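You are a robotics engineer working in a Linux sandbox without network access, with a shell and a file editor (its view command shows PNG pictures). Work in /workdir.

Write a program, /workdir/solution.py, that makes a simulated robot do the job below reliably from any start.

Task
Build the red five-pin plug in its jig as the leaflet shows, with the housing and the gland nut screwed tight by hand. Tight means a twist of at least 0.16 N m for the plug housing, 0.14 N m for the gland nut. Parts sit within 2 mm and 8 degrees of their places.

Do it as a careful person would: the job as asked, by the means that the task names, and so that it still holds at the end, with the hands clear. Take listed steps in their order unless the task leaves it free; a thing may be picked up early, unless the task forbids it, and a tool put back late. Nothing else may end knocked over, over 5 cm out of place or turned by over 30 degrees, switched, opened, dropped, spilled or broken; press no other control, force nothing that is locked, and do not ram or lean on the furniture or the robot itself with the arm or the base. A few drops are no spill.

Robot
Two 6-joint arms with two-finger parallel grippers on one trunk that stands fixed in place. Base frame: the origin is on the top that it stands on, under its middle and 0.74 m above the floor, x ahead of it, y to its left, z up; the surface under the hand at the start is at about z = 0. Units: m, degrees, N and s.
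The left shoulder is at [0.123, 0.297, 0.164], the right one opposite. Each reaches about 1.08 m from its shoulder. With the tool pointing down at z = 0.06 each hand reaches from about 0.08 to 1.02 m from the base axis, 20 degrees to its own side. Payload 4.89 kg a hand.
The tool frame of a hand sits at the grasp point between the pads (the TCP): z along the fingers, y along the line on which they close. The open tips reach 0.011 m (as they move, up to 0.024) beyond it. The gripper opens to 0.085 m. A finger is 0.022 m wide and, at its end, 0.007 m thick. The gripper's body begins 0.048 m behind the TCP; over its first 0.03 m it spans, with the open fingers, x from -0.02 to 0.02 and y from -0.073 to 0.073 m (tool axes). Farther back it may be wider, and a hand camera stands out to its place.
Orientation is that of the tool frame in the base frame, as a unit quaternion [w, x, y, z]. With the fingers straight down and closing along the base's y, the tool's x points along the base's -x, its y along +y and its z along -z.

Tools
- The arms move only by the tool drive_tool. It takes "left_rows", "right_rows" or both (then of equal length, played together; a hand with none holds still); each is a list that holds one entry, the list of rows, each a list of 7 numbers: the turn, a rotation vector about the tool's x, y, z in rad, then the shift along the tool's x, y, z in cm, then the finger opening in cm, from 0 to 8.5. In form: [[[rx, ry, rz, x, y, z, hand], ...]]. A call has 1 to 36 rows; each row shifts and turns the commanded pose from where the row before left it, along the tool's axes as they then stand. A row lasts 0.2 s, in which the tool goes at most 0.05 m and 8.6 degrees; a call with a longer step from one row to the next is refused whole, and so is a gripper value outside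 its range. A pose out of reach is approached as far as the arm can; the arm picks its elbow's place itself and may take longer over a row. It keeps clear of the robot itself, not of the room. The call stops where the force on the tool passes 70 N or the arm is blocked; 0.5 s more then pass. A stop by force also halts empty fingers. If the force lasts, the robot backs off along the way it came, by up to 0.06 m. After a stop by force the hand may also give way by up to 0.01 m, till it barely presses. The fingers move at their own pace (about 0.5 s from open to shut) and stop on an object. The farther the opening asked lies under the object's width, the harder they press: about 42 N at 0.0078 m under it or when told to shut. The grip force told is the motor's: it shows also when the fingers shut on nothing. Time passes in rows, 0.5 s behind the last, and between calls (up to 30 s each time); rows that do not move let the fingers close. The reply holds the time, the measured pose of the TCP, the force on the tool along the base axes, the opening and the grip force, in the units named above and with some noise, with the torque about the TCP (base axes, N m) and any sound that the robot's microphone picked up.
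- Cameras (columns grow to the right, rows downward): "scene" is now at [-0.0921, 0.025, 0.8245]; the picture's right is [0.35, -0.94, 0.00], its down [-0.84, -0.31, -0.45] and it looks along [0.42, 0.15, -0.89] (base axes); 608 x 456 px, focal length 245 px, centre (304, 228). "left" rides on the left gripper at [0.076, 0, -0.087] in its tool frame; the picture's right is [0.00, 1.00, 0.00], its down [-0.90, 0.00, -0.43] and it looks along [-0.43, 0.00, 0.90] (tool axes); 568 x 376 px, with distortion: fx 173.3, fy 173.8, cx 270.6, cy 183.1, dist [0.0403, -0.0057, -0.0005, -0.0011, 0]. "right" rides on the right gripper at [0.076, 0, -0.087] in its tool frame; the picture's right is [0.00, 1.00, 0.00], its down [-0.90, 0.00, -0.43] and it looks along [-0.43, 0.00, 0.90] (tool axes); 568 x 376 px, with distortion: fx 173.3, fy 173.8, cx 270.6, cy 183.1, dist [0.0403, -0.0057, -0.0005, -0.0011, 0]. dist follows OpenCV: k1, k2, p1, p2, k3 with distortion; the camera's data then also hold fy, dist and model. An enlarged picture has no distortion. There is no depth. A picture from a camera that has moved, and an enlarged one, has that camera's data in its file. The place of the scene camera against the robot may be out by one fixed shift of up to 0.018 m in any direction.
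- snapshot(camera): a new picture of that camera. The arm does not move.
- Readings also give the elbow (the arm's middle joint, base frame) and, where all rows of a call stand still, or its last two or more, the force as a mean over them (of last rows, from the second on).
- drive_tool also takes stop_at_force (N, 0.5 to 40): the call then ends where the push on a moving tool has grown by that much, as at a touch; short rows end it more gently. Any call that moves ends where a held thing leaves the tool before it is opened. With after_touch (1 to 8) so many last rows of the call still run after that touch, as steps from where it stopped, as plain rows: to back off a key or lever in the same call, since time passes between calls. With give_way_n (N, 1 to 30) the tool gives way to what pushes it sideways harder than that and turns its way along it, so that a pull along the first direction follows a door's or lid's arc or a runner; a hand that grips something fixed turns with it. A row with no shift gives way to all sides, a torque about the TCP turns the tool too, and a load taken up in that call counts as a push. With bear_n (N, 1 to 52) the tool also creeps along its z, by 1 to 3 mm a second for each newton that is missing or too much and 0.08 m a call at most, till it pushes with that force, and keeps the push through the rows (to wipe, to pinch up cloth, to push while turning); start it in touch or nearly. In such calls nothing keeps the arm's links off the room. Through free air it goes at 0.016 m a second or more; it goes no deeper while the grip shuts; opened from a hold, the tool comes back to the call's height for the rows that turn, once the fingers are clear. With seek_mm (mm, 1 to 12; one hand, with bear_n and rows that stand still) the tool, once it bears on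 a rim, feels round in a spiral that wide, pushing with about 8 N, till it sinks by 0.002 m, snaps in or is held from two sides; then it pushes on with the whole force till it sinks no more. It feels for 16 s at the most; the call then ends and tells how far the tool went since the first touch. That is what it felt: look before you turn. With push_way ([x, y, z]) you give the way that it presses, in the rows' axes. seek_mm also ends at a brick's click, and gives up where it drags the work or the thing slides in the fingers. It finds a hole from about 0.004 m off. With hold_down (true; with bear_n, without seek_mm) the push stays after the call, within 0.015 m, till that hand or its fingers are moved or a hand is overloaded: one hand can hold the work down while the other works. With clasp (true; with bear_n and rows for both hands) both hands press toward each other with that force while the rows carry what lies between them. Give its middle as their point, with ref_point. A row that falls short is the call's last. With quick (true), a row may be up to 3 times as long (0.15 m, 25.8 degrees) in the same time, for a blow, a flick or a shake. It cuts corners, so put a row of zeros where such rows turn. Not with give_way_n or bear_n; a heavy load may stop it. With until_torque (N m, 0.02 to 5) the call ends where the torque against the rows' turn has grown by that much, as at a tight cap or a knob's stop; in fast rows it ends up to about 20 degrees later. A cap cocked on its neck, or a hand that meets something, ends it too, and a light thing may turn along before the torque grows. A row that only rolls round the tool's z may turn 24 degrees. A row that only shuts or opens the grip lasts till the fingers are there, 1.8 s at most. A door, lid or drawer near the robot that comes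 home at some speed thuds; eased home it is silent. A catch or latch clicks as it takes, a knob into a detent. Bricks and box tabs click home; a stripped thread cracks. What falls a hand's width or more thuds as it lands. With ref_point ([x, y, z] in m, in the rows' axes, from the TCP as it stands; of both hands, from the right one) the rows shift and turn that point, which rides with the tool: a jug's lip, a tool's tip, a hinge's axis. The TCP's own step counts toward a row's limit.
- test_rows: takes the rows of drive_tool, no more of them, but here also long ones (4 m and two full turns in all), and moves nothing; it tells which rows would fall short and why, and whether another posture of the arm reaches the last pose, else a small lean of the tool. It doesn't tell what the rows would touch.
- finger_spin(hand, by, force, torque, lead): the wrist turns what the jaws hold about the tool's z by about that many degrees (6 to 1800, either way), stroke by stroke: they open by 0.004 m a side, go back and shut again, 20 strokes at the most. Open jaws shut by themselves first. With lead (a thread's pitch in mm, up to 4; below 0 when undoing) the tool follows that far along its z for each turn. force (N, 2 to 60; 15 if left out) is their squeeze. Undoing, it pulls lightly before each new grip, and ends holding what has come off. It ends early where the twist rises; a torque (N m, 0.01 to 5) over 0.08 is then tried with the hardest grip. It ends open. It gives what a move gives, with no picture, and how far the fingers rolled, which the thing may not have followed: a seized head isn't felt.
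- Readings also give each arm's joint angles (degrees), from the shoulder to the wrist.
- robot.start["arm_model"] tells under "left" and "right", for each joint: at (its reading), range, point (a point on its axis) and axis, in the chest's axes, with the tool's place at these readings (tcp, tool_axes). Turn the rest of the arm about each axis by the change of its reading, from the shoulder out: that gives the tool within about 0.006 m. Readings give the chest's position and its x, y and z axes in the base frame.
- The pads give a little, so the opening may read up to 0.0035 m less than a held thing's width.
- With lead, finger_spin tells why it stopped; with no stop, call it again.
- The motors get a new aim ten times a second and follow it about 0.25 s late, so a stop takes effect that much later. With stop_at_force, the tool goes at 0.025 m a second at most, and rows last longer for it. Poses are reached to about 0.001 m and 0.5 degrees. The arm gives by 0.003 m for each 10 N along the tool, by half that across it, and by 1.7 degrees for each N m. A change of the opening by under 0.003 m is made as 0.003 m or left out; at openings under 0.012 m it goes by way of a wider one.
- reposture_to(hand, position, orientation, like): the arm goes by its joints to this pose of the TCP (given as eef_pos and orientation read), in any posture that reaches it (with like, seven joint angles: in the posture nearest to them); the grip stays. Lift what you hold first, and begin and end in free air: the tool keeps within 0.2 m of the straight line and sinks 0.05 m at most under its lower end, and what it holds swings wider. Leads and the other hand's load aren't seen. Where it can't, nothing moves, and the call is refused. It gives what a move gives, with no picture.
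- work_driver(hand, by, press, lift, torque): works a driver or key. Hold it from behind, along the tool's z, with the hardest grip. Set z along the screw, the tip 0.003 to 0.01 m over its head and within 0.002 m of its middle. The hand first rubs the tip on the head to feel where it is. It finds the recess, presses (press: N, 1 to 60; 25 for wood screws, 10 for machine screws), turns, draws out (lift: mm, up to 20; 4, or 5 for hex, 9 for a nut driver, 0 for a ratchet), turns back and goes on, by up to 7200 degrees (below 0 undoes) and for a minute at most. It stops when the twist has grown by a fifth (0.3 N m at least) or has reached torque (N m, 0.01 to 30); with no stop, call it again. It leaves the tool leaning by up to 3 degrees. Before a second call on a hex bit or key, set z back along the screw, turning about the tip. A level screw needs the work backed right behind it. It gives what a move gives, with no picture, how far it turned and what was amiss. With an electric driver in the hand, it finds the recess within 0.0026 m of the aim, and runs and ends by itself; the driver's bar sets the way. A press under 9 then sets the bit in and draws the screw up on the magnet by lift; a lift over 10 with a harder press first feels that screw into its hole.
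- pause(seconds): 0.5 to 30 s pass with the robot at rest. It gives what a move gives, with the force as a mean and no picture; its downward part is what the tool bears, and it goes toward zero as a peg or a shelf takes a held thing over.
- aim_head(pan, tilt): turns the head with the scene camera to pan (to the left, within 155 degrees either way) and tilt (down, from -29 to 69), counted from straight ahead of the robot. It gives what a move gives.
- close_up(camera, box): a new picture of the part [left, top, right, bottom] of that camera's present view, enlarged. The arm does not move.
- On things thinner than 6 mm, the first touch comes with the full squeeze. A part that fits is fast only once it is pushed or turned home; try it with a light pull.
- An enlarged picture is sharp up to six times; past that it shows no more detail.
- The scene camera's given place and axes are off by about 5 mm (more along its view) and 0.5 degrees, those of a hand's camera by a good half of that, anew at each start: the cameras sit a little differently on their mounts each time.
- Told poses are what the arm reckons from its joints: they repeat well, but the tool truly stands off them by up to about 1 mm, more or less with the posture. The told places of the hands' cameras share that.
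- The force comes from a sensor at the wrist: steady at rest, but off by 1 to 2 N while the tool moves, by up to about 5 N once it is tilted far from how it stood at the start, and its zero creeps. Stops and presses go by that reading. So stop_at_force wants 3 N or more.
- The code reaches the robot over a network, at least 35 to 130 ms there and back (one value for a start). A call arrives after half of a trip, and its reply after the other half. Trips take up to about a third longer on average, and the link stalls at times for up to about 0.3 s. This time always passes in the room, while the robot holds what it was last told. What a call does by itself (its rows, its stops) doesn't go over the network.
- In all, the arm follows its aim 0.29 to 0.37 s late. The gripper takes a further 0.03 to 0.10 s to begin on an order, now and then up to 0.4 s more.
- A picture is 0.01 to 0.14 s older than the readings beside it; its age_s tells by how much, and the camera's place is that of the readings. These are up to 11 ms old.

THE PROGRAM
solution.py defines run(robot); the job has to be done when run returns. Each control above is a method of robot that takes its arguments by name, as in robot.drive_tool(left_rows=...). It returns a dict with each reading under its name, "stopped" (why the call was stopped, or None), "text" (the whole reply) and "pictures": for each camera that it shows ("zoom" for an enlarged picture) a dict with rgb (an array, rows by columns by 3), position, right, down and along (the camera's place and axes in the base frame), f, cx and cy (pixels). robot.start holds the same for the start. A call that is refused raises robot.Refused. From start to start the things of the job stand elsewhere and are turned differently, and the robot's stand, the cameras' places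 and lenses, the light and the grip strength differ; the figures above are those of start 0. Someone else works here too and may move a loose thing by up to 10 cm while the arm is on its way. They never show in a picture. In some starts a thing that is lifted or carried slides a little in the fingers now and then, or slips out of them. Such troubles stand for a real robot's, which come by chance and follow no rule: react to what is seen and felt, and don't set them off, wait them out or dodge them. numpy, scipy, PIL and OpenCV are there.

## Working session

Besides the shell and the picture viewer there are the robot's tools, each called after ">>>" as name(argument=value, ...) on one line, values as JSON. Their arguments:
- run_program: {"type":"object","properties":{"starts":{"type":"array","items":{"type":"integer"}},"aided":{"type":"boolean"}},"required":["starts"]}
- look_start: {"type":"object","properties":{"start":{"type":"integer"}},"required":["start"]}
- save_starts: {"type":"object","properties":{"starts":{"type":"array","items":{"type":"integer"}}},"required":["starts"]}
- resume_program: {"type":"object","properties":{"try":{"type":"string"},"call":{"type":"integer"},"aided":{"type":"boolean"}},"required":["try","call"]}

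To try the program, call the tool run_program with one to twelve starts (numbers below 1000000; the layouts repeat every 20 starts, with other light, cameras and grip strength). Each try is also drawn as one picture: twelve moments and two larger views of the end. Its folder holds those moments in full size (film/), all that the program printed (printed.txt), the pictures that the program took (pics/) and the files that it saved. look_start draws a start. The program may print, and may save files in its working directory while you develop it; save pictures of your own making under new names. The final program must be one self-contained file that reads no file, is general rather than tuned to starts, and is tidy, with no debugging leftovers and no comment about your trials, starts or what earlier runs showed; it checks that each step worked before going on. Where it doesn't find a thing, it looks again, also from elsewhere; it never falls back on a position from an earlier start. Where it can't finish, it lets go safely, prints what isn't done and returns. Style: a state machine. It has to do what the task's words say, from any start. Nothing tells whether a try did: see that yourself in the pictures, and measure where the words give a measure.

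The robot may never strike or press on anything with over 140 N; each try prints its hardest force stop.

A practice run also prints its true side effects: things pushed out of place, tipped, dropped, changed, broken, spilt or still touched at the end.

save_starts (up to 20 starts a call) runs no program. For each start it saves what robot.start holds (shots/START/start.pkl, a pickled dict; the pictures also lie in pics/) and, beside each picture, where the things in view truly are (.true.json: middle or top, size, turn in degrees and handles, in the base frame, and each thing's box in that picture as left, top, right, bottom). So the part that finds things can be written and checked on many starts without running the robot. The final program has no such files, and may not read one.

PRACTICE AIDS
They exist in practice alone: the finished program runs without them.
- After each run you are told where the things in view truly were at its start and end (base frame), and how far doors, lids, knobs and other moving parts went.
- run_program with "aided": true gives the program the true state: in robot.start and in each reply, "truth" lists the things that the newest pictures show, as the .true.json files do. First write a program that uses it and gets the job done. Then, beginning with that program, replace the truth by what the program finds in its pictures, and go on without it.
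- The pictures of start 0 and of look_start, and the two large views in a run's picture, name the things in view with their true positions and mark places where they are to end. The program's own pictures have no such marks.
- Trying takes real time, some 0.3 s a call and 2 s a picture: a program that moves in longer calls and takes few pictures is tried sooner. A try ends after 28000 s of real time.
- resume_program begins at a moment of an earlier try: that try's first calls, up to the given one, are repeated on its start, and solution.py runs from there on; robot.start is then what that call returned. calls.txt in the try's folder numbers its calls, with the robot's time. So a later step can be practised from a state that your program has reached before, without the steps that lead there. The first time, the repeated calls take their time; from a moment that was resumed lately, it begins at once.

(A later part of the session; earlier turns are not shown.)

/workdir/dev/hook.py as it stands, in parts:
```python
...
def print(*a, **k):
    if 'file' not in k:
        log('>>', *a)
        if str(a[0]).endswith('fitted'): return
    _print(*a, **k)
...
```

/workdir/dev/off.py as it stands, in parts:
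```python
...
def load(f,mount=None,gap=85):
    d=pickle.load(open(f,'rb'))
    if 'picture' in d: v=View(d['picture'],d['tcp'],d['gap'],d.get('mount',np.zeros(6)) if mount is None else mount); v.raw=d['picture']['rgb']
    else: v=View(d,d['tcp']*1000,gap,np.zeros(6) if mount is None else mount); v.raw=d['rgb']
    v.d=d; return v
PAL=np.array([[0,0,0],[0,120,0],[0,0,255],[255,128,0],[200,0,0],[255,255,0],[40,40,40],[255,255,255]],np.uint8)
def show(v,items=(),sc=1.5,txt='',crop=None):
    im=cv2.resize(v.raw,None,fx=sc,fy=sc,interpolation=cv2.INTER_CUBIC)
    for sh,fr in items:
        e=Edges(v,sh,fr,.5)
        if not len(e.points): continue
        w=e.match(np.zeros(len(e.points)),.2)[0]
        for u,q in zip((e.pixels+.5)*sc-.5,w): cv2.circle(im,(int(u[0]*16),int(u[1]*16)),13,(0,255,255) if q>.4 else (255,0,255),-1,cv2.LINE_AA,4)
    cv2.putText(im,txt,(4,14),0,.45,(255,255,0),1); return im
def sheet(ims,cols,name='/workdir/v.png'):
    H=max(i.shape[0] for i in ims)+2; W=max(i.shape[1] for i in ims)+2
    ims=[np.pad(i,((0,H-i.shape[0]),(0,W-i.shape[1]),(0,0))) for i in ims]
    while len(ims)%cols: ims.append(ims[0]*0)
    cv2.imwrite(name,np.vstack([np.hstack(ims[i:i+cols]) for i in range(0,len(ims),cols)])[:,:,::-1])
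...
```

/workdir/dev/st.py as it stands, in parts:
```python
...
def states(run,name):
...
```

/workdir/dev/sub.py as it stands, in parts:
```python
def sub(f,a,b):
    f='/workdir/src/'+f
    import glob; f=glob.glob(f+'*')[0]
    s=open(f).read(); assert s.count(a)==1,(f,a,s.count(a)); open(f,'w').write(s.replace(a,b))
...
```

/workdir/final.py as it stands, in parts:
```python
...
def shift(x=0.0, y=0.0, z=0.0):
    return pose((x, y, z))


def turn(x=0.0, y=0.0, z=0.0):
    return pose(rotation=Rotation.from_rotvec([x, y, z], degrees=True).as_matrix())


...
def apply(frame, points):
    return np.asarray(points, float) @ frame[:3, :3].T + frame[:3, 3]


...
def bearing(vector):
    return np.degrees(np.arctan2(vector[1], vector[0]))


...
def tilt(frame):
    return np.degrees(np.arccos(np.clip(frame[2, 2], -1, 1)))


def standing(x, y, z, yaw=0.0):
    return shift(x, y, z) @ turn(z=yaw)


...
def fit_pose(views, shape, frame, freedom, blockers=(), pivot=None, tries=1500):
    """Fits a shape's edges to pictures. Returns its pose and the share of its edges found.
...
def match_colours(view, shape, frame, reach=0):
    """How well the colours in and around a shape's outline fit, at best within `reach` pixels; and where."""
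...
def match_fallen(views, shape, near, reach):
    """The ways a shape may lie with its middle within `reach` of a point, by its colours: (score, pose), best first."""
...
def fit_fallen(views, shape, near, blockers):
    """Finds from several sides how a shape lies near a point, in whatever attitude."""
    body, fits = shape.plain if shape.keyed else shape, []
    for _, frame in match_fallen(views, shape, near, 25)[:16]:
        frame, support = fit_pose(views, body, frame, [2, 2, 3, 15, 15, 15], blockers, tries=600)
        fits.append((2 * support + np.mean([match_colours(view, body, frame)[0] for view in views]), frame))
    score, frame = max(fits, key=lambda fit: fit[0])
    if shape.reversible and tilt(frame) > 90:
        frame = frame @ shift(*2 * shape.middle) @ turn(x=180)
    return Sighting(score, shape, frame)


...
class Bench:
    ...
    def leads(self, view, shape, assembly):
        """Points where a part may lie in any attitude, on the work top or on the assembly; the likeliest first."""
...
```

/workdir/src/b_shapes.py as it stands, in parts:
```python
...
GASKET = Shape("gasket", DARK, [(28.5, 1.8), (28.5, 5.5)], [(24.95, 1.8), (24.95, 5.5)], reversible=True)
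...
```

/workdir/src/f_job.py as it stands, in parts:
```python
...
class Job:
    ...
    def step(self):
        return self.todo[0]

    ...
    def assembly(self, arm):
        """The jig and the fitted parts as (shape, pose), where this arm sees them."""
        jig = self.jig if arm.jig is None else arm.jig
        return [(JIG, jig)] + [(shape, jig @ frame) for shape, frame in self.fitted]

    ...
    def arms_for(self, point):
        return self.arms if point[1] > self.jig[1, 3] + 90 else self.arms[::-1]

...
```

```bash
cd /workdir && cat lg.sh; cat dev/hook.py; cat dev/force.py; cat dev/off.py; cat dev/ov.py; grep -n "gasket" runs/028_start10/log.txt | head -5
```

```text
#!/bin/sh
# lg.sh run from to [n]
sed -n "/$2/,/$3/p" /workdir/runs/$1*/log.txt | grep -v "miss .*deg $\|tier\|tower\|tray\|holder\|leaflet\|screwdr" | sed 's/ real.*//; s/; the commanded.*//; s/.s line, as far.*//; s/^ *//; s/ Tz -*0.0[0-9]*//' | cut -c1-${5:-150} | head -${4:-60}


# ======== development hook ========
import pickle, time, traceback, sys, os
np.set_printoptions(precision=1, suppress=True, linewidth=200)
LOG = open('log.txt', 'w', buffering=1); T0 = time.time(); G = dict(n=0, pic=0, truth={}, quiet=0)
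def log(*a): print(*a, file=LOG)
def desc(f): return '%s yaw %.1f tilt %.1f' % (origin(f), bearing(f[:3, 0]), tilt(f))
class Spy:
    def __init__(s, r): s.r = r; s.start = r.start; s.Refused = r.Refused
    def __getattr__(s, name):
        def call(**k):
            try: r = getattr(s.r, name)(**k)
            except s.r.Refused as e: log('   REFUSED', name, e); raise
            G['n'] += 1; G['reply'] = r
            if name == 'test_rows':
                if 'fall short' in r['text']: G['short'] = G.get('short', 0) + 1
                return r
            if name == 'close_up': G['picture'] = r['pictures']['zoom']
            else:
                h = k.get('hand') or ('left' if 'left_rows' in k else 'right')
                extra = [l for l in r['text'].split('\n') if not l.startswith(('left', 'right', 'time', 'chest', 'head', 'stopped', 'truth', 'stops so far'))]
                log('   #%d %.0fs %s %s' % (G['n'], r['time_s'], name[:5], h[0]), np.array(r[h + '_eef_pos']) * 1000, 'gap %.1f' % (r[h + '_finger_gap'] * 1000),
                    'F', r[h + '_wrist_force'], 'Tz', r[h + '_torque'][2], (r['stopped'] or '').replace('the commanded pose now lies on the row', '').replace('the force on the tool changed by as much as was asked', 'TOUCH')[:150], str(extra)[:200] if extra else '')
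            if name == 'close_up': G['now'] = r.get('truth') or []
            return r
        return call
_look = Arm.look
def look(self, point, size):
    v = _look(self, point, size); G['pic'] += 1; v.id = G['pic']
    pickle.dump(dict(picture=G['picture'], tcp=origin(self.tool), gap=self.gap, mount=self.mount, truth=G['now'], jig=self.jig, held=G['job'].held), open('p%03d.pkl' % v.id, 'wb'))
    log('   picture p%03d' % v.id, 'at', np.array(point))
    for t in G['now']:
        key = (t['name'], tuple(t['centre']), t.get('tilt'))
        if key not in G['truth']:
            G['truth'][key] = 1; log('      TRUE', t['name'], np.array(t['centre']) * 1000, 'yaw', t.get('yaw'), 'tilt', t.get('tilt'), t.get('foot_top_z'))
    return v
Arm.look = look
def quiet(f):
    def g(*a, **k):
        G['quiet'] += 1
        try: return f(*a, **k)
        finally: G['quiet'] -= 1
    return g
_fit = fit_pose
def fit_pose(views, shape, frame, freedom, *a, **k):
    f, s = _fit(views, shape, frame, freedom, *a, **k)
    if not G['quiet']: log('      fit', shape.name, list(freedom), 'moved', origin(f) - origin(frame), '->', desc(f), 'support %.2f' % s)
    return f, s
measure = quiet(measure)
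_cal = quiet(calibrate)
def calibrate(views, jig):
    r = _cal(views, jig); log('      mount', r[0].round(2).tolist(), desc(r[1]), 'misfit %.2f' % r[2]); return r
_survey = quiet(Bench.survey)
def survey(self, *a, **k):
    r = _survey(self, *a, **k)
    for x in r: log('      seen', x.shape.name, '%.2f' % x.score, desc(x.frame))
    return r
Bench.survey = survey
_plan = Job.plan
def plan(self, *a, **k):
    r = _plan(self, *a, **k)
    if r is None: log('      plan none lean X'); return r
    t = a[0].frame @ r; log('      plan', self.arm.side, 'heading %.0f lean %.0f' % (heading(t), 180 - tilt(t)), 'shorts', G.pop('short', 0)); return r
Job.plan = plan
_move = Arm.move
def move(self, *t, **k):
    r = _move(self, *t, **k); e = inverse(t[-1]) @ self.tool
    log('      miss', origin(self.tool) - origin(t[-1]), '%.1f deg' % np.linalg.norm(rotation_vector(e)), '' if r else 'FAILED'); return r
Arm.move = move
Job.DEFAULTS = dict(tight=False, choice=None, place=None, last_seen=None, fallen=False, viewpoints=[], leads=[])
_ff = quiet(fit_fallen)
def fit_fallen(views, shape, *a):
    r = _ff(views, shape, *a); log('      fallen %.2f' % r.score, apply(r.frame, shape.middle), 'tilt %.1f toward %.0f' % (tilt(r.frame), bearing(r.frame[:3, 2]))); return r
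_leads = Bench.leads
def leads(self, *a):
    r = _leads(self, *a); log('      leads', np.array(r).round().tolist()); return r
Bench.leads = leads
def hd(t): return '%s h %.0f pitch %.0f roll %.0f' % (origin(t), heading(t), np.degrees(np.arcsin(-t[2, 0] * -1)), np.degrees(np.arcsin(t[2, 1])))
_take = Job.take
def take(self, tool, *a):
    log('      take', self.arm.side, hd(tool), 'shorts', G.pop('short', 0)); return _take(self, tool, *a)
Job.take = take
_sd = Job.set_down
def sd(self):
    f = self.place @ self.held; log('      place', hd(self.place), 'part tilt %.0f' % tilt(f)); return _sd(self)
Job.set_down = sd
_fos = quiet(Job.find_on_seat)
def fos(self, v):
    f, s = _fos(self, v); log('      on seat', origin(f) - origin(self.seat(self.arm)), 'tilt %.1f high %.0f support %.2f' % (tilt(f), bearing(-f[:3, 2]), s)); return f, s
Job.find_on_seat = fos
SH = {v.name: v for v in (JIG, SHROUD, GASKET, EARTH_PIN, THIN_PIN, RETAINER, HOUSING, SEAL, RING, NUT)}
def snap(job, name):
    class P(pickle.Pickler):
        def persistent_id(s, o):
            if isinstance(o, Shape): return ('shape', o.name)
            if isinstance(o, Step): return ('step', [i for i, x in enumerate(STEPS) if x is o][0])
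            if isinstance(o, Sighting): return ('sighting', (o.score, o.shape.name, o.frame))
            if isinstance(o, Arm): return ('arm', o.side)
    arms = {a.side: {k: ({x: y for x, y in v.items() if x != 'pictures'} if k == 'reply' else v) for k, v in vars(a).items() if k != 'robot'} for a in job.arms}
    for d in arms.values(): d['lens'] = dict(d['lens'], rgb=np.zeros(d['lens']['rgb'].shape[:2] + (0,)))
    P(open('s%03d.pkl' % G['n'], 'wb')).dump((name, {k: v for k, v in vars(job).items() if k not in ('robot', 'bench', 'raise_hands')}, {k: v for k, v in vars(job.bench).items() if k != 'cells'}, arms, G['pic']))
def restore(robot, path):
    arms = {s: Arm.__new__(Arm) for s in ('left', 'right')}; seen = {}
    class U(pickle.Unpickler):
        def persistent_load(s, p):
            k, v = p
            if k == 'sighting': return seen.setdefault(v[2].tobytes(), Sighting(v[0], SH[v[1]], v[2]))
            return SH[v] if k == 'shape' else STEPS[v] if k == 'step' else arms[v]
    name, j, b, a, G['pic'] = U(open(path, 'rb')).load()
    for s in arms: vars(arms[s]).update(a[s], robot=robot); vars(arms[s]).setdefault('winding', a[s].get('yaw'))
    job = Job.__new__(Job); vars(job).update(getattr(Job, 'DEFAULTS', {})); vars(job).update(j, robot=robot, bench=Bench()); vars(job.bench).update(b)
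    G['n'] = int(path[-7:-4]); return job, name
RESUME = None
def state(name):
    f = getattr(Job, name)
    def g(self, *a):
        log('%s [%s] #%d real %.0f cpu %.0f' % (name.upper(), self.todo[0].shape.name if self.todo else '', G['n'], time.time() - T0, time.process_time())); snap(self, name); return f(self, *a)
    setattr(Job, name, g)
for n in 'raise_hands find_jig calibrate_cameras search approach pick carry line_up insert release screw inspect press unscrew lost finish give_up set_down examine retrieve'.split():
    if hasattr(Job, n): state(n)
_print = print
def print(*a, **k):
    if 'file' not in k:
        log('>>', *a)
        if str(a[0]).endswith('fitted'): return
    _print(*a, **k)
def run(robot):
    if RESUME:
        job, name = restore(Spy(robot), RESUME[0]); job.raise_hands = getattr(job, RESUME[1] or name)
    else: job = Job(Spy(robot))
    G['job'] = job
    try: job.run()
    except Exception: log(traceback.format_exc()); _print(traceback.format_exc()[-400:])
    _print('real %.0f s, pictures %d' % (time.time() - T0, G['pic']))
def _carry(self):
    arm = self.arm
    seed = int(abs(self.robot.start['left_eef_pos'][0] * 1e4 + self.robot.start['pictures']['scene']['f'] * 100))
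    rnd = G.setdefault('rnd', np.random.default_rng(seed))
    n = len(self.fitted)
    if G.get('step') == n or rnd.random() > DROP[n]: G['step'] = n; return _real_carry(self)
    G['step'] = n; shape = self.step.shape
    lift = max(self.assembly_top(arm) + 20, self.CARRY) - self.seat(arm)[2, 3]
    way = self.way(arm, arm.aim, shift(z=lift) @ self.placings(arm, self.held)[0], self.held)
    if rnd.random() < TUMBLE and shape not in (GASKET, RETAINER) and not isinstance(shape, Pin):
        p = between(way[0], way[-1], rnd.uniform(0.3, 0.7))
        arm.move(way[0], shift(z=25) @ p @ turn(y=rnd.choice([-40, 40]), x=rnd.uniform(-30, 30))); arm.grip(85)
        arm.move(shift(z=25) @ p)
    else:
        rows = [row for t in way for row in arm.rows_to(t, 35, 8)] + arm.rest_rows(2)
        k = int(rnd.integers(3, len(rows) - 1)); arm.opening = 85
        rows = rows[:k + 2]
        for r in rows[k:]: r[6] = 8.5
        arm.drive(rows); arm.accept_pose()
    arm.grip(self.step.squeeze); log('FORCED drop')
    return self.lost
DROP = [.8, .6, .6, .3, .3, .3, .3, .6, .8, .6, .6, .8]; TUMBLE = .5
_real_carry = Job.carry; Job.carry = _carry
import sys,glob,pickle,time,os
for n in ('a_base','b_shapes','c_vision','d_arm','e_bench','f_job'): exec(open(f'/workdir/src/{n}.py').read())
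np.set_printoptions(precision=2,suppress=True,linewidth=200)
NAMES={'plug shroud':SHROUD,'plug housing':HOUSING,'gland nut':NUT,'pin retainer':RETAINER,'gasket':GASKET,'cable seal':SEAL,'clamp ring':RING,'thick earth pin':EARTH_PIN,'thin pin':THIN_PIN}
def load(f,mount=None,gap=85):
    d=pickle.load(open(f,'rb'))
    if 'picture' in d: v=View(d['picture'],d['tcp'],d['gap'],d.get('mount',np.zeros(6)) if mount is None else mount); v.raw=d['picture']['rgb']
    else: v=View(d,d['tcp']*1000,gap,np.zeros(6) if mount is None else mount); v.raw=d['rgb']
    v.d=d; return v
PAL=np.array([[0,0,0],[0,120,0],[0,0,255],[255,128,0],[200,0,0],[255,255,0],[40,40,40],[255,255,255]],np.uint8)
def show(v,items=(),sc=1.5,txt='',crop=None):
    im=cv2.resize(v.raw,None,fx=sc,fy=sc,interpolation=cv2.INTER_CUBIC)
    for sh,fr in items:
        e=Edges(v,sh,fr,.5)
        if not len(e.points): continue
        w=e.match(np.zeros(len(e.points)),.2)[0]
        for u,q in zip((e.pixels+.5)*sc-.5,w): cv2.circle(im,(int(u[0]*16),int(u[1]*16)),13,(0,255,255) if q>.4 else (255,0,255),-1,cv2.LINE_AA,4)
    cv2.putText(im,txt,(4,14),0,.45,(255,255,0),1); return im
def sheet(ims,cols,name='/workdir/v.png'):
    H=max(i.shape[0] for i in ims)+2; W=max(i.shape[1] for i in ims)+2
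    ims=[np.pad(i,((0,H-i.shape[0]),(0,W-i.shape[1]),(0,0))) for i in ims]
    while len(ims)%cols: ims.append(ims[0]*0)
    cv2.imwrite(name,np.vstack([np.hstack(ims[i:i+cols]) for i in range(0,len(ims),cols)])[:,:,::-1])
def conv(x):
    x=np.array(x); m=inverse(CAMERA)@shift(*(origin(CAMERA)+x[:3]))@turn(*x[3:])@pose(rotation=CAMERA[:3,:3]); return np.r_[origin(m),rotation_vector(m)]
M2={'left':conv([0.843,0.305,-3.33,-0.48,0.012,0.106]),'right':conv([-0.646,0.272,3.709,0.179,0.006,-0.032])}
def resp(v,P,T):
    if not hasattr(v,'gx'): v.gx=cv2.Sobel(v.rgb,cv2.CV_32F,1,0,ksize=1)/2; v.gy=cv2.Sobel(v.rgb,cv2.CV_32F,0,1,ksize=1)/2
    u=v.project(P); t=unit(v.project(P+.05*T)-u); g=u.astype(np.float32).reshape(-1,u.shape[-2],2); t=t.reshape(g.shape)
    G=np.linalg.norm(cv2.remap(v.gx,g,None,cv2.INTER_CUBIC)*t[...,1:]-cv2.remap(v.gy,g,None,cv2.INTER_CUBIC)*t[...,:1],axis=-1)
    return (G/(G+10)).reshape(u.shape[:-1])
def rimscan(items,sh,w=1.6,quiet=False):
    g=np.arange(-w,w+.01,.1); DR,DZ=np.meshgrid(g,g,indexing='ij'); maps=[]
    groups={}
    for r,z,mid in sh.rims: groups.setdefault((round(r,2),round(z,2),bool(np.any(mid))),[]).append(mid)
    for (r,z,_),mids in groups.items():
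        S=0;N=0
        for mid in mids:
          for v,fr in items:
            P,T=circle(r,z,60,mid); ok=v.sees(apply(fr,P),[(sh,fr)])
            if sh is JIG: ok&=(P[:,0]<0)|(abs(P[:,1])>5)
            if ok.sum()<2: continue
            o=np.cross(T,UP)[ok]; Q=P[ok]+DR.reshape(-1,1,1)*o+DZ.reshape(-1,1,1)*UP
            S=S+resp(v,apply(fr,Q),T[ok]@fr[:3,:3].T).sum(1); N+=ok.sum()
        if N<10: print('  rim',r,z,'unseen'); continue
        S=(S/N).reshape(DR.shape); mx=cv2.dilate(S,np.ones((5,5))); pk=sorted([(S[i,j],r+g[i],z+g[j]) for i,j in zip(*np.nonzero(S==mx))])[::-1][:2]
        print('  rim',r,z,'n',N,'here %.2f'%S[len(g)//2,len(g)//2],' '.join('(%.1f,%.1f)%.2f'%(a,b,s) for s,a,b in pk))
exec(open('/workdir/dev/off.py').read())
run=glob.glob('/workdir/runs/'+sys.argv[1]+'*')[0]; cols=int(sys.argv[2]); sc=float(sys.argv[3]); ims=[]
for n in sys.argv[4:]:
    v=load(run+'/p%03d.pkl'%int(n)); ims.append(show(v,[],sc,n))
sheet(ims,cols)
16:      TRUE gasket [204. 212.   7.] yaw -108.0 tilt 0 [0.004, 0.01]
107:      seen gasket 2.55 [202.6 212.1   4. ] yaw 0.0 tilt 0.0
152:SEARCH [gasket] #75 real 226 cpu 44
153:APPROACH [gasket] #75 real 226 cpu 44
158:      seen gasket 2.10 [202.7 211.8   4. ] yaw 0.0 tilt 0.0
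```

```bash
cd /workdir && sed -n '/FORCED/,$p' runs/028_start10/log.txt | grep -v "miss\|^   #\|tier\|tower\|tray\|holder\|leaflet\|screwdr" | sed 's/ real.*//' | cut -c1-130 | head -70; grep "fallen" runs/028_start10/log.txt | cut -c1-80 | head -32
```

```text
FORCED drop
LOST [gasket] #86
>> gasket: slipped out of the fingers
INSPECT [gasket] #86
   picture p022 at [300.4   0.6  52.3]
      TRUE gasket [292.  12.  57.] yaw -117.0 tilt 53 [0.023, 0.091]
      on seat [-1.8  1.5  3.6] tilt 9.8 high 57 support 0.42
   picture p023 at [300.4   0.6  52.3]
      on seat [ 2.  -0.9  2.2] tilt 5.3 high -159 support 0.45
SEARCH [gasket] #90
   picture p024 at [300.4   0.6   0. ]
      seen retainer 1.99 [ 389.6 -164.1    4. ] yaw 171.3 tilt 0.0
      seen cable seal 2.14 [ 379.8 -228.4    4. ] yaw 0.0 tilt 0.0
      seen gland nut 1.53 [ 482.7 -114.6    0. ] yaw 0.0 tilt 0.0
      seen clamp ring 1.57 [482.7 -95.    0. ] yaw 0.0 tilt 0.0
      seen thin pin 2.10 [ 212.5 -148.9    4. ] yaw 0.0 tilt 0.0
      seen thin pin 2.04 [ 223.6 -120.8    4. ] yaw 0.0 tilt 0.0
      leads [[307.0, 2.0, 5.0]]
SEARCH [gasket] #94
EXAMINE [gasket] #94
   picture p025 at [306.6   2.5   4.8]
   picture p026 at [306.6   2.5   4.8]
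   picture p027 at [306.6   2.5   4.8]
      fallen 1.19 [301.5   4.2  31.4] tilt 21.2 toward 148
SEARCH [gasket] #103
   picture p028 at [ 210.  -169.7    0. ]
      seen earth pin 2.06 [ 202.9 -176.7    4. ] yaw 0.0 tilt 0.0
      seen thin pin 1.95 [ 180.3 -232.6    4. ] yaw 0.0 tilt 0.0
      seen thin pin 1.95 [ 191.5 -203.4    4. ] yaw 0.0 tilt 0.0
      seen thin pin 1.93 [ 212.7 -149.4    4. ] yaw 0.0 tilt 0.0
      seen thin pin 1.85 [ 224.1 -120.9    4. ] yaw 0.0 tilt 0.0
      leads [[100.0, -363.0, 5.0]]
SEARCH [gasket] #106
EXAMINE [gasket] #106
SEARCH [gasket] #106
   picture p029 at [ 410.  -169.7    0. ]
      seen clamp ring 2.56 [ 372.2 -279.6    4. ] yaw 0.0 tilt 0.0
      seen retainer 1.76 [ 390.  -163.7    4. ] yaw 171.2 tilt 0.0
      seen cable seal 1.97 [ 380.2 -228.4    4. ] yaw 0.0 tilt 0.0
      leads []
SEARCH [gasket] #109
   picture p030 at [210.  260.3   0. ]
      seen housing 2.42 [307.1 266.1   4. ] yaw 0.0 tilt 0.0
      seen gland nut 2.64 [229.7 294.6   4. ] yaw 0.0 tilt 0.0
      leads []
SEARCH [gasket] #113
   picture p031 at [410.  260.3   0. ]
      leads []
SEARCH [gasket] #116
   picture p032 at [300.4   0.6   0. ]
      seen retainer 1.85 [ 390.4 -166.     4. ] yaw 171.2 tilt 0.0
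      leads [[295.0, -0.0, 5.0], [290.0, 9.0, 67.0]]
SEARCH [gasket] #120
EXAMINE [gasket] #120
   picture p033 at [295.2  -0.3   4.8]
   picture p034 at [295.2  -0.3   4.8]
   picture p035 at [295.2  -0.3   4.8]
      fallen 1.12 [292.6  11.2  55.8] tilt 50.4 toward 130
SEARCH [gasket] #129
EXAMINE [gasket] #129
   picture p036 at [289.6   9.   66.8]
   picture p037 at [289.6   9.   66.8]
   picture p038 at [289.6   9.   66.8]
      fallen 0.87 [304.7   5.   53.2] tilt 87.7 toward 130
SEARCH [gasket] #138
   picture p039 at [ 210.  -169.7    0. ]
      seen clamp ring 2.59 [ 373.  -281.1    4. ] yaw 0.0 tilt 0.0
      seen retainer 1.99 [ 390.6 -165.2    4. ] yaw 171.1 tilt 0.0
      seen cable seal 2.12 [ 380.8 -229.5    4. ] yaw 0.0 tilt 0.0
      seen earth pin 2.19 [ 202.9 -176.6    4. ] yaw 0.0 tilt 0.0
      fallen 1.19 [301.5   4.2  31.4] tilt 21.2 toward 148
      fallen 1.12 [292.6  11.2  55.8] tilt 50.4 toward 130
      fallen 0.87 [304.7   5.   53.2] tilt 87.7 toward 130
      fallen 1.19 [ 29.6 -23.3 110.5] tilt 76.8 toward -90
      fallen 0.98 [294.6   8.4  25.3] tilt 32.2 toward -49
      fallen 0.93 [296.1   1.4  23.1] tilt 17.5 toward -4
      fallen 1.22 [301.5   3.9  30.7] tilt 19.1 toward 151
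      fallen 0.75 [ 216.7 -211.1   15.1] tilt 83.9 toward 159
      fallen 1.05 [293.1  10.9  54.9] tilt 58.5 toward 131
      fallen 0.96 [ 30.6 -27.9 106.3] tilt 77.5 toward -90
      fallen 0.77 [291.8  13.2   7.2] tilt 65.2 toward -42
      fallen 0.24 [213.4 322.7 101.9] tilt 80.0 toward 166
      fallen 0.97 [295.6   2.5  19.4] tilt 23.3 toward -4
      fallen 0.79 [ 219.7 -212.3   12.1] tilt 89.1 toward -21
      fallen 1.13 [291.3  11.3  65.3] tilt 53.4 toward 125
      fallen 0.89 [294.    9.6  49.8] tilt 37.4 toward 119
      fallen 1.25 [292.2  11.2  55.6] tilt 47.4 toward 123
      fallen 1.00 [ 30.  -24.1 103.3] tilt 75.9 toward -90
      fallen 0.79 [284.9  22.3  23.3] tilt 85.2 toward -57
      fallen 0.23 [207.4 320.6  95.7] tilt 80.7 toward 174
      fallen 0.97 [294.4   8.6  24.2] tilt 33.3 toward -50
      fallen 0.92 [296.    2.2  23. ] tilt 19.8 toward -13
      fallen 0.70 [ 216.7 -218.    50.9] tilt 89.5 toward -21
      fallen 1.21 [300.9   4.5  33.1] tilt 27.1 toward 146
      fallen 1.30 [292.5  10.7  54.2] tilt 56.8 toward 123
      fallen 0.57 [ 389.7 -164.2   -2.8] tilt 33.6 toward 179
```

```bash
cd /workdir && python3 dev/ov.py 028_start10 3 0.9 22 23 33 34 35 37
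```

```text
(no output)
```

View /workdir/v.png

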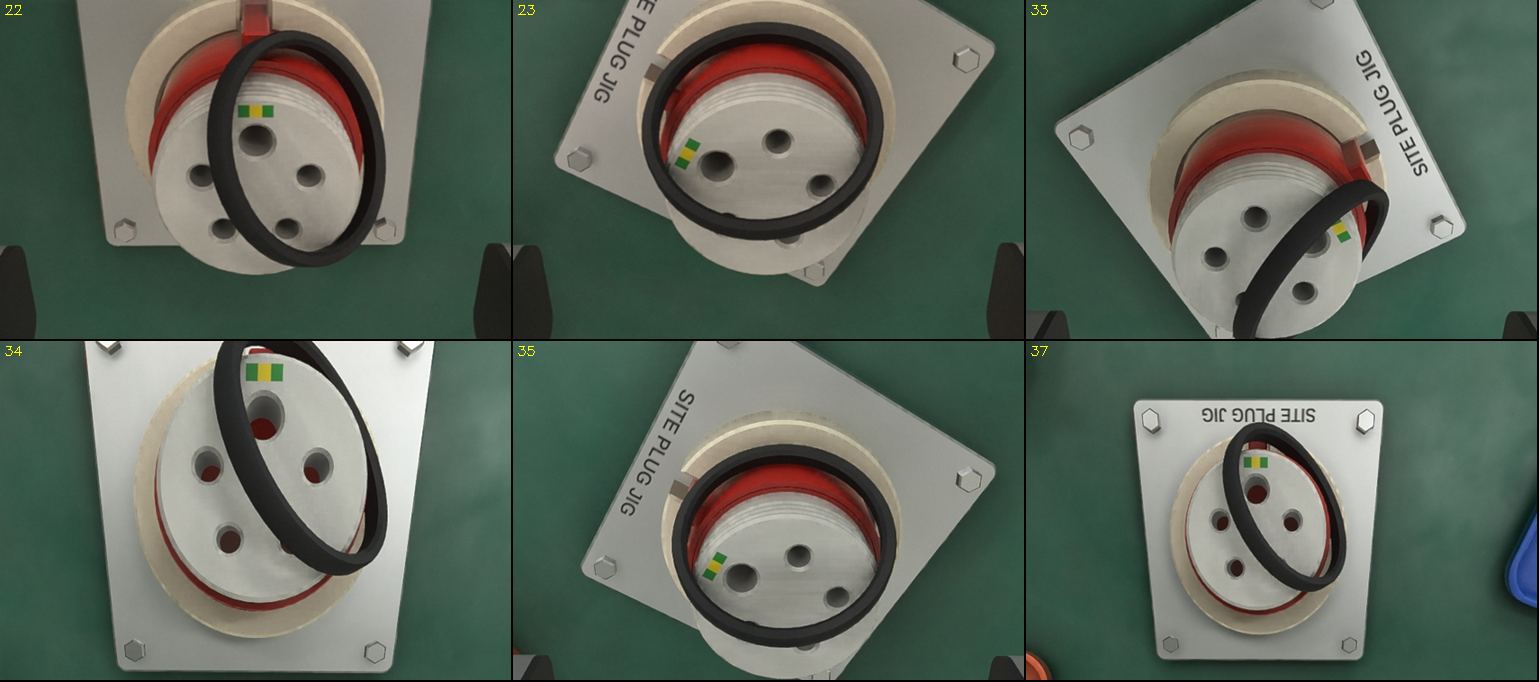

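```bash
cd /workdir && cat dev/t16.py; cat dev/dr.py; cat dev/st.py; cat dev/t18.py
```

```text
exec(open('/workdir/dev/dr.py').read())
from multiprocessing import Pool
def one(i):
    d=DROPS[i]; V=[v for v in pics(d)[2:] if v]; t=time.time()
    s,_,f=fit_fallen(V,d['shape'],d['c']+[9,-8,10],[])
    tl=d['tilt']; e=min(abs(tilt(f)-tl),abs(180-tilt(f)-tl)) if d['shape'].reversible else abs(tilt(f)-tl)
    return i,(f,s,e,apply(f,d['shape'].middle)-d['c'],time.time()-t)
cv2.setNumThreads(1)
sel=[i for i,d in enumerate(DROPS) if d['shape'].name in sys.argv[1:] and (d['tilt']>10 or not isinstance(d['shape'],Pin))]
R=Pool(2).map(one,sel)
for i,r in sorted(R,key=lambda r:DROPS[r[0]]['shape'].name):
    d=DROPS[i]; print(i,d['shape'].name[:6],d['tilt'],'e%.0f'%r[2],r[3].round(0).astype(int),'s%.2f'%r[1],'%.0fs'%r[4],'BAD' if r[2]>8 or np.abs(r[3]).max()>5 else '')
exec(open('/workdir/dev/st.py').read())
DROPS=[]
for run in sorted(glob.glob('/workdir/runs/027_*')):
    for l in open(run+'/log.txt'):
        if l.startswith('DROP'):
            d=eval(l[5:])
            if d[2]: DROPS.append(dict(run=run,shape=SH[d[0]],c=np.array(d[2],float),yaw=d[3],tilt=d[4],ids=d[7]))
def pics(d): return [load(d['run']+'/p%03d.pkl'%i) if i else None for i in d['ids']]
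exec(open('/workdir/dev/off.py').read())
import re
os.makedirs('/tmp/x',exist_ok=True); os.chdir('/tmp/x')
SH = {v.name: v for v in (JIG, SHROUD, GASKET, EARTH_PIN, THIN_PIN, RETAINER, HOUSING, SEAL, RING, NUT)}
_h=open('/workdir/dev/hook.py').read(); G={}
exec(_h[_h.index('def restore'):_h.index('RESUME = None')])
def states(run,name):
    run=glob.glob('/workdir/runs/'+run)[0]; L=open(run+'/log.txt').read().split('\n')
    for i,l in enumerate(L):
        if l.startswith(name+' '):
            n=int(re.search(r'#(\d+)',l).group(1)); pics=[]
            for m in L[i+1:]:
                if re.match('[A-Z]',m): break
                if 'picture p' in m: pics.append(run+'/'+m.split()[1]+'.pkl')
            yield restore(None,run+'/s%03d.pkl'%n)[0],pics
exec(open('/workdir/dev/dr.py').read())
Job.DEFAULTS = dict(tight=False, choice=None, place=None, last_seen=None, fallen=False, viewpoints=[], leads=[])
def hd(t): return '%s h%.0f p%.0f r%.0f' % (origin(t).round().astype(int), heading(t), np.degrees(np.arcsin(t[2, 0])), np.degrees(np.arcsin(t[2, 1])))
from multiprocessing import Pool
def one(i):
    d=DROPS[i]; sh=d['shape']; V=pics(d)
    jobs=[j for j,p in states(d['run'].split('/')[-1],'PICK') if j.step.shape is sh]; j=jobs[0]
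    j.bench.loose=[s for s in j.bench.loose if s.shape is not sh or isinstance(sh,Pin)]
    j.fitted=j.fitted if j.fitted else [(SHROUD,np.eye(4))]*isinstance(sh,Pin)
    f=fit_fallen(V[2:],sh,d['c'],[]).frame
    middle=apply(f,sh.middle); frame = standing(*middle, bearing(f[:3,2])) @ turn(y=tilt(f)) @ shift(*-sh.middle)
    frame = shift(z=max(0, j.bench.floor_height(sh, shift(*middle)) - apply(frame, sh.points)[:, 2].min())) @ frame
    t=time.time(); R=j.rescues(frame); t1=time.time()-t; out='%d %s %d u%.0f n%d %.0fs'%(i,sh.name[:6],d['tilt'],bearing(f[:3,2]),len(R),t1)
    for k,(choice,arm,tool,grip,slope) in enumerate(R[:30]):
        t=time.time(); P=j.resting_places(arm,grip,slope)
        if P: out+=' #%d %s %s slope %d -> %s %.1fs'%(k,arm.side[0],hd(tool),slope,hd(P[0]),time.time()-t); break
    return out
cv2.setNumThreads(1)
for o in Pool(2).map(one,[int(a) for a in sys.argv[1:]]): print(o)
```

```bash
cd /workdir && cat > dev/t19.py <<'E'
exec(open('/workdir/dev/st.py').read())
cv2.setNumThreads(1)
k=0; ims=[]
for j,p in states('028_start10','EXAMINE'):
    if len(p)<2 or np.linalg.norm(j.leads[0][:2]-[292,12])>40: continue
    V=[load(f) for f in p]; A=j.assembly(j.right)
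    g=standing(292,12,57,130)@turn(y=53)@shift(*-GASKET.middle)
    f,s=fit_pose(V,GASKET,g,[2,2,3,8,8,8],A)
    print(j.leads[0].round(),'true-ish',apply(f,GASKET.middle),tilt(f),'sup %.2f'%s,'col',[round(match_colours(v,GASKET,f)[0],2) for v in V])
    if k==1: ims=[show(v,[(GASKET,f)],.9) for v in V]+[cv2.resize(PAL[v.colours],None,fx=.9,fy=.9) for v in V]
    k+=1
    if k>4: break
sheet(ims,3)
E
python3 dev/t19.py
```

```text
[307.   2.   5.] true-ish [291.74  12.55  56.9 ] 51.89491845879815 sup 0.53 col [0.61, 0.73, 0.94]
[295.  -0.   5.] true-ish [291.44  12.66  57.41] 53.18153468406913 sup 0.50 col [0.55, 0.75, 0.93]
[290.   9.  67.] true-ish [291.21  12.64  56.88] 52.783072347810176 sup 0.56 col [0.71, 0.9, 0.9]
[289.   6.   5.] true-ish [291.59  12.49  57.08] 52.04651010070551 sup 0.54 col [0.65, 0.85, 0.94]
[275. -13.   5.] true-ish [291.65  12.39  56.58] 51.61067226115577 sup 0.53 col [0.72, 0.81, 0.95]
```

View /workdir/v.png

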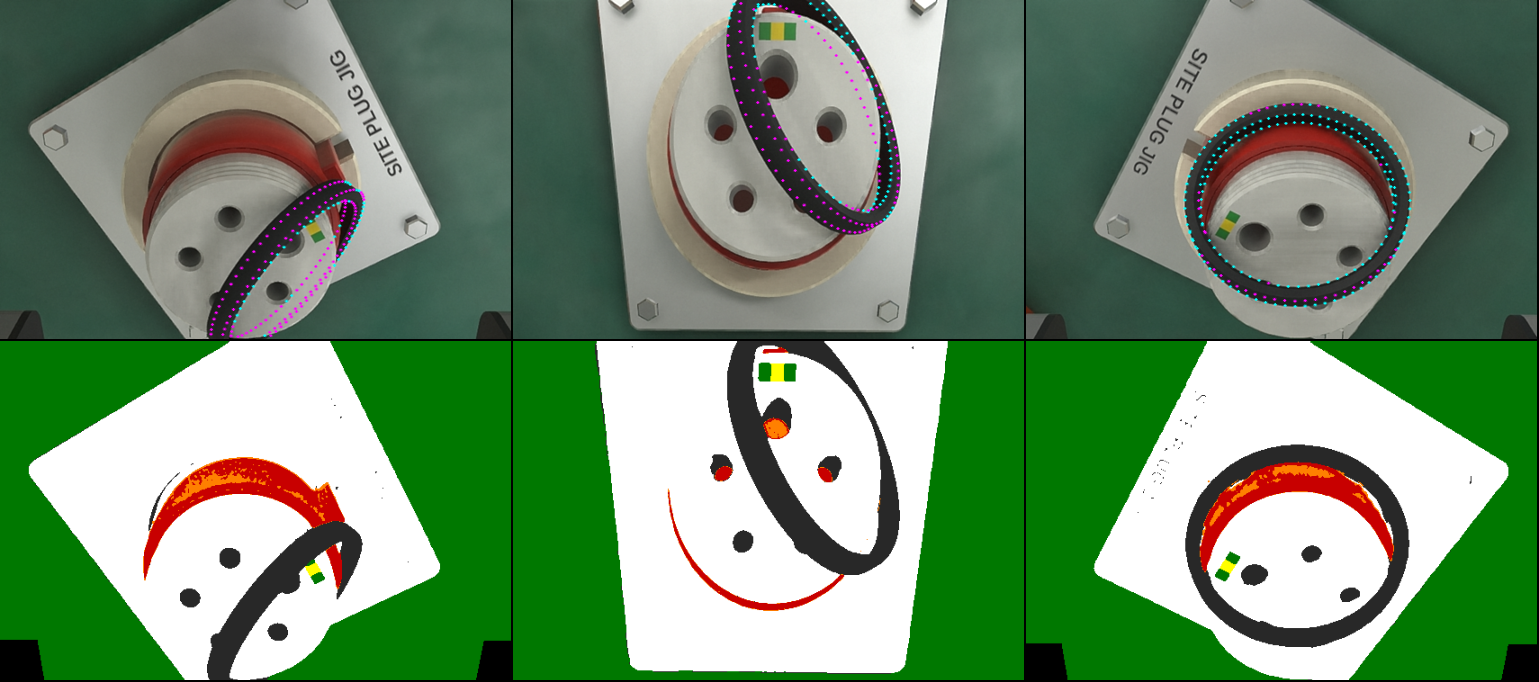

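```bash
cd /workdir && cat dev/sub.py && python3 - <<'E'
exec(open('/workdir/dev/sub.py').read())
sub('c','''    body, fits = shape.plain if shape.keyed else shape, []
    for _, frame in match_fallen(views, shape, near, 25)[:16]:
        frame, support = fit_pose(views, body, frame, [2, 2, 3, 15, 15, 15], blockers, tries=600)
        fits.append((2 * support + np.mean([match_colours(view, body, frame)[0] for view in views]), frame))
    score, frame = max(fits, key=lambda fit: fit[0])
''','''    body = shape.plain if shape.keyed else shape

    def refit(frame):
        frame, support = fit_pose(views, body, frame, [2, 2, 3, 15, 15, 15], blockers, tries=600)
        return 2 * support + np.mean([match_colours(view, body, frame)[0] for view in views]), frame

    fits = [refit(frame) for _, frame in match_fallen(views, shape, near, 25)[:16]]
    for count in (4, 2):
        fits = sorted(fits, key=lambda fit: -fit[0])[:count]
        fits = [max(fit, refit(fit[1]), key=lambda fit: fit[0]) for fit in fits]
    score, frame = max(fits, key=lambda fit: fit[0])
''')
E
cat > dev/t19.py <<'E'
exec(open('/workdir/dev/st.py').read())
from multiprocessing import Pool
cv2.setNumThreads(1)
C=[(j,p) for j,p in states(sys.argv[1],'EXAMINE') if len(p)>1 and j.step.shape.name==sys.argv[2]][int(sys.argv[3]):int(sys.argv[4])]
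def one(i):
    j,p=C[i]; V=[load(f) for f in p]; t=time.time(); sh=j.step.shape
    r=fit_fallen(V,sh,j.leads[0],j.assembly(j.arms_for(j.leads[0])[0]))
    return '%s %s %.2f %s tilt %.0f to %.0f %.0fs'%(p[0][-7:-4],j.leads[0].round(),r.score,apply(r.frame,sh.middle).round(),tilt(r.frame),bearing(r.frame[:3,2]),time.time()-t)
for o in Pool(2).map(one,range(len(C))): print(o)
E
python3 dev/t19.py 028_start10 gasket 0 12; nproc
```

```text
def sub(f,a,b):
    f='/workdir/src/'+f
    import glob; f=glob.glob(f+'*')[0]
    s=open(f).read(); assert s.count(a)==1,(f,a,s.count(a)); open(f,'w').write(s.replace(a,b))
def cut(f,a,b,new):
    import glob; f=glob.glob('/workdir/src/'+f+'*')[0]
    s=open(f).read(); assert s.count(a)==1,(f,a,s.count(a)); i=s.index(a); j=s.index(b,i+1) if b else len(s); open(f,'w').write(s[:i]+new+s[j:])
025 [307.   2.   5.] 1.23 [301.   5.  33.] tilt 26 to 146 9s
033 [295.  -0.   5.] 1.75 [292.  12.  57.] tilt 52 to 123 11s
036 [290.   9.  67.] 1.08 [293.  10.  54.] tilt 62 to 128 12s
040 [ 20. -26.   5.] 1.19 [ 30. -23. 111.] tilt 77 to -90 16s
047 [289.   6.   5.] 0.98 [295.   8.  25.] tilt 32 to -49 11s
054 [275. -13.   5.] 0.93 [296.   1.  23.] tilt 17 to -4 9s
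058 [307.   2.   5.] 1.27 [300.   5.  34.] tilt 27 to 143 8s
061 [ 218. -208.    5.] 0.80 [ 216. -211.   12.] tilt 84 to 159 14s
069 [303.   4.   5.] 1.85 [292.  12.  57.] tilt 51 to 123 11s
073 [ 20. -27.   5.] 1.05 [ 26. -27.  93.] tilt 80 to -90 15s
077 [275.  36.   5.] 0.89 [300.  18.   5.] tilt 53 to -89 10s
081 [187. 347.   5.] 0.34 [214. 321.  97.] tilt 72 to 158 14s
2
```

```bash
cd /workdir && grep -n "FORCED\|^>>" runs/028_start13/log.txt | tail -8; n=$(grep -n "FORCED" runs/028_start13/log.txt | tail -1 | cut -d: -f1); sed -n "$n,\$p" runs/028_start13/log.txt | grep -v "miss\|^   #\|tier\|tower\|tray\|holder\|leaflet\|screwdr\|seen [rchg]\|^SEARCH" | sed 's/ real.*//' | cut -c1-130 | head -90
```

```text
514:FORCED drop
516:>> thin pin: slipped out of the fingers
524:>> thin pin: fitted
593:>> thin pin: fitted
610:FORCED drop
612:>> thin pin: slipped out of the fingers
698:>> thin pin: fitted
1244:>> Stopped: too many tries to find it. Not done: thin pin, retainer, housing, cable seal, clamp ring, gland nut.
FORCED drop
LOST [thin pin] #305
>> thin pin: slipped out of the fingers
INSPECT [thin pin] #305
   picture p062 at [246.1 -12.1  62.2]
      TRUE thin pin [243. -46.  30.] yaw -47.0 tilt 29 [-0.002, 0.062]
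      on seat [-2.9  0.4  8.1] tilt 5.3 high -179 support 0.25
   picture p063 at [246.1 -12.1  62.2]
      on seat [ 0.3  0.7 -0.5] tilt 0.5 high -70 support 0.18
   picture p064 at [246.1 -12.1   0. ]
      seen thin pin 1.57 [ 323.4 -230.4    4. ] yaw 0.0 tilt 0.0
      seen thin pin 1.51 [ 313.  -216.5    4. ] yaw 0.0 tilt 0.0
      leads []
APPROACH [thin pin] #312
      plan right heading -45 lean 0 shorts 0
   picture p065 at [ 323.4 -230.4   62. ]
   picture p066 at [ 323.4 -230.4    0. ]
      seen thin pin 2.05 [ 228.4 -240.7    4. ] yaw 0.0 tilt 0.0
      leads [[237.0, -31.0, 6.0]]
EXAMINE [thin pin] #318
   picture p067 at [237.5 -31.4   6.4]
   picture p068 at [237.5 -31.4   6.4]
   picture p069 at [237.5 -31.4   6.4]
      fallen 0.78 [247.8 -18.6  20.8] tilt 101.3 toward -90
APPROACH [thin pin] #327
      plan right heading -15 lean 0 shorts 0
   picture p070 at [ 228.4 -240.7   62. ]
      seen thin pin 2.33 [ 229.1 -239.1    4. ] yaw 0.0 tilt 0.0
PICK [thin pin] #330
      take right [ 229.1 -239.1   87.5] h -15 pitch 0 roll 0 shorts 0
CARRY [thin pin] #333
LINE_UP [thin pin] #335
   picture p071 at [245.8 -12.6 135.9]
      TRUE thin pin [246. -13. 136.] yaw -63.0 tilt 0 [0.103, 0.17]
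      fit thin pin [2, 1, 3, 1.5, 3, 0] moved [-0.9  0.1  0.7] -> [244.8 -12.5 103.1] yaw 15.2 tilt 0.8 support 0.75
      fit thin pin [6, 1.5, 9, 3, 14, 0] moved [-1.   0.1  0.9] -> [244.7 -12.5 103.3] yaw 15.2 tilt 0.8 support 0.74
INSERT [thin pin] #336
RELEASE [thin pin] #339
INSPECT [thin pin] #341
   picture p072 at [246.1 -12.1  62.2]
      TRUE thin pin [246. -13.  50.] yaw -68.0 tilt 0 [0.016, 0.083]
      on seat [-0.7 -0.2  1.5] tilt 0.4 high 170 support 0.90
      fit thin pin [1.5, 1.5, 0, 0, 0, 0] moved [ 0.5 -0.3 -0. ] -> [246.6 -12.4  15.3] yaw -179.7 tilt 0.0 support 0.82
>> thin pin: fitted
   picture p073 at [359.6 260.1   0. ]
   picture p074 at [159.6 260.1   0. ]
   picture p075 at [ 359.6 -169.9    0. ]
   picture p076 at [ 159.6 -169.9    0. ]
   picture p077 at [359.6 260.1   0. ]
      leads []
   picture p078 at [159.6 260.1   0. ]
      TRUE prong carrier [118. 813.  12.] yaw -90.0 tilt 0 [0.004, 0.02]
      leads []
   picture p079 at [ 359.6 -169.9    0. ]
      leads [[234.0, -31.0, 6.0]]
EXAMINE [thin pin] #368
   picture p080 at [233.5 -31.2   6.4]
   picture p081 at [233.5 -31.2   6.4]
   picture p082 at [233.5 -31.2   6.4]
      fallen 0.72 [243.1 -15.3  29.6] tilt 61.4 toward -91
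   picture p083 at [ 159.6 -169.9    0. ]
      leads [[246.0, -42.0, 6.0]]
EXAMINE [thin pin] #380
   picture p084 at [246.  -41.9   6.4]
   picture p085 at [246.  -41.9   6.4]
   picture p086 at [246.  -41.9   6.4]
      fallen 0.80 [239.  -52.2  44.9] tilt 68.0 toward 77
   picture p087 at [359.6 260.1   0. ]
      leads []
   picture p088 at [159.6 260.1   0. ]
      leads []
   picture p089 at [ 359.6 -169.9    0. ]
      leads []
   picture p090 at [ 159.6 -169.9    0. ]
      leads [[247.0, -38.0, 6.0]]
EXAMINE [thin pin] #403
   picture p091 at [246.7 -38.1   6.4]
   picture p092 at [246.7 -38.1   6.4]
   picture p093 at [246.7 -38.1   6.4]
      fallen 0.76 [246.  -17.9  30.4] tilt 77.0 toward -101
   picture p094 at [359.6 260.1   0. ]
      leads []
   picture p095 at [159.6 260.1   0. ]
      leads []
   picture p096 at [ 359.6 -169.9    0. ]
      leads []
   picture p097 at [ 159.6 -169.9    0. ]
      leads [[248.0, -33.0, 6.0]]
EXAMINE [thin pin] #426
   picture p098 at [248.4 -32.6   6.4]
```

```bash
cd /workdir && python3 dev/ov.py 028_start13 3 0.9 62 63 83 84 85 86
```

```text
(no output)
```

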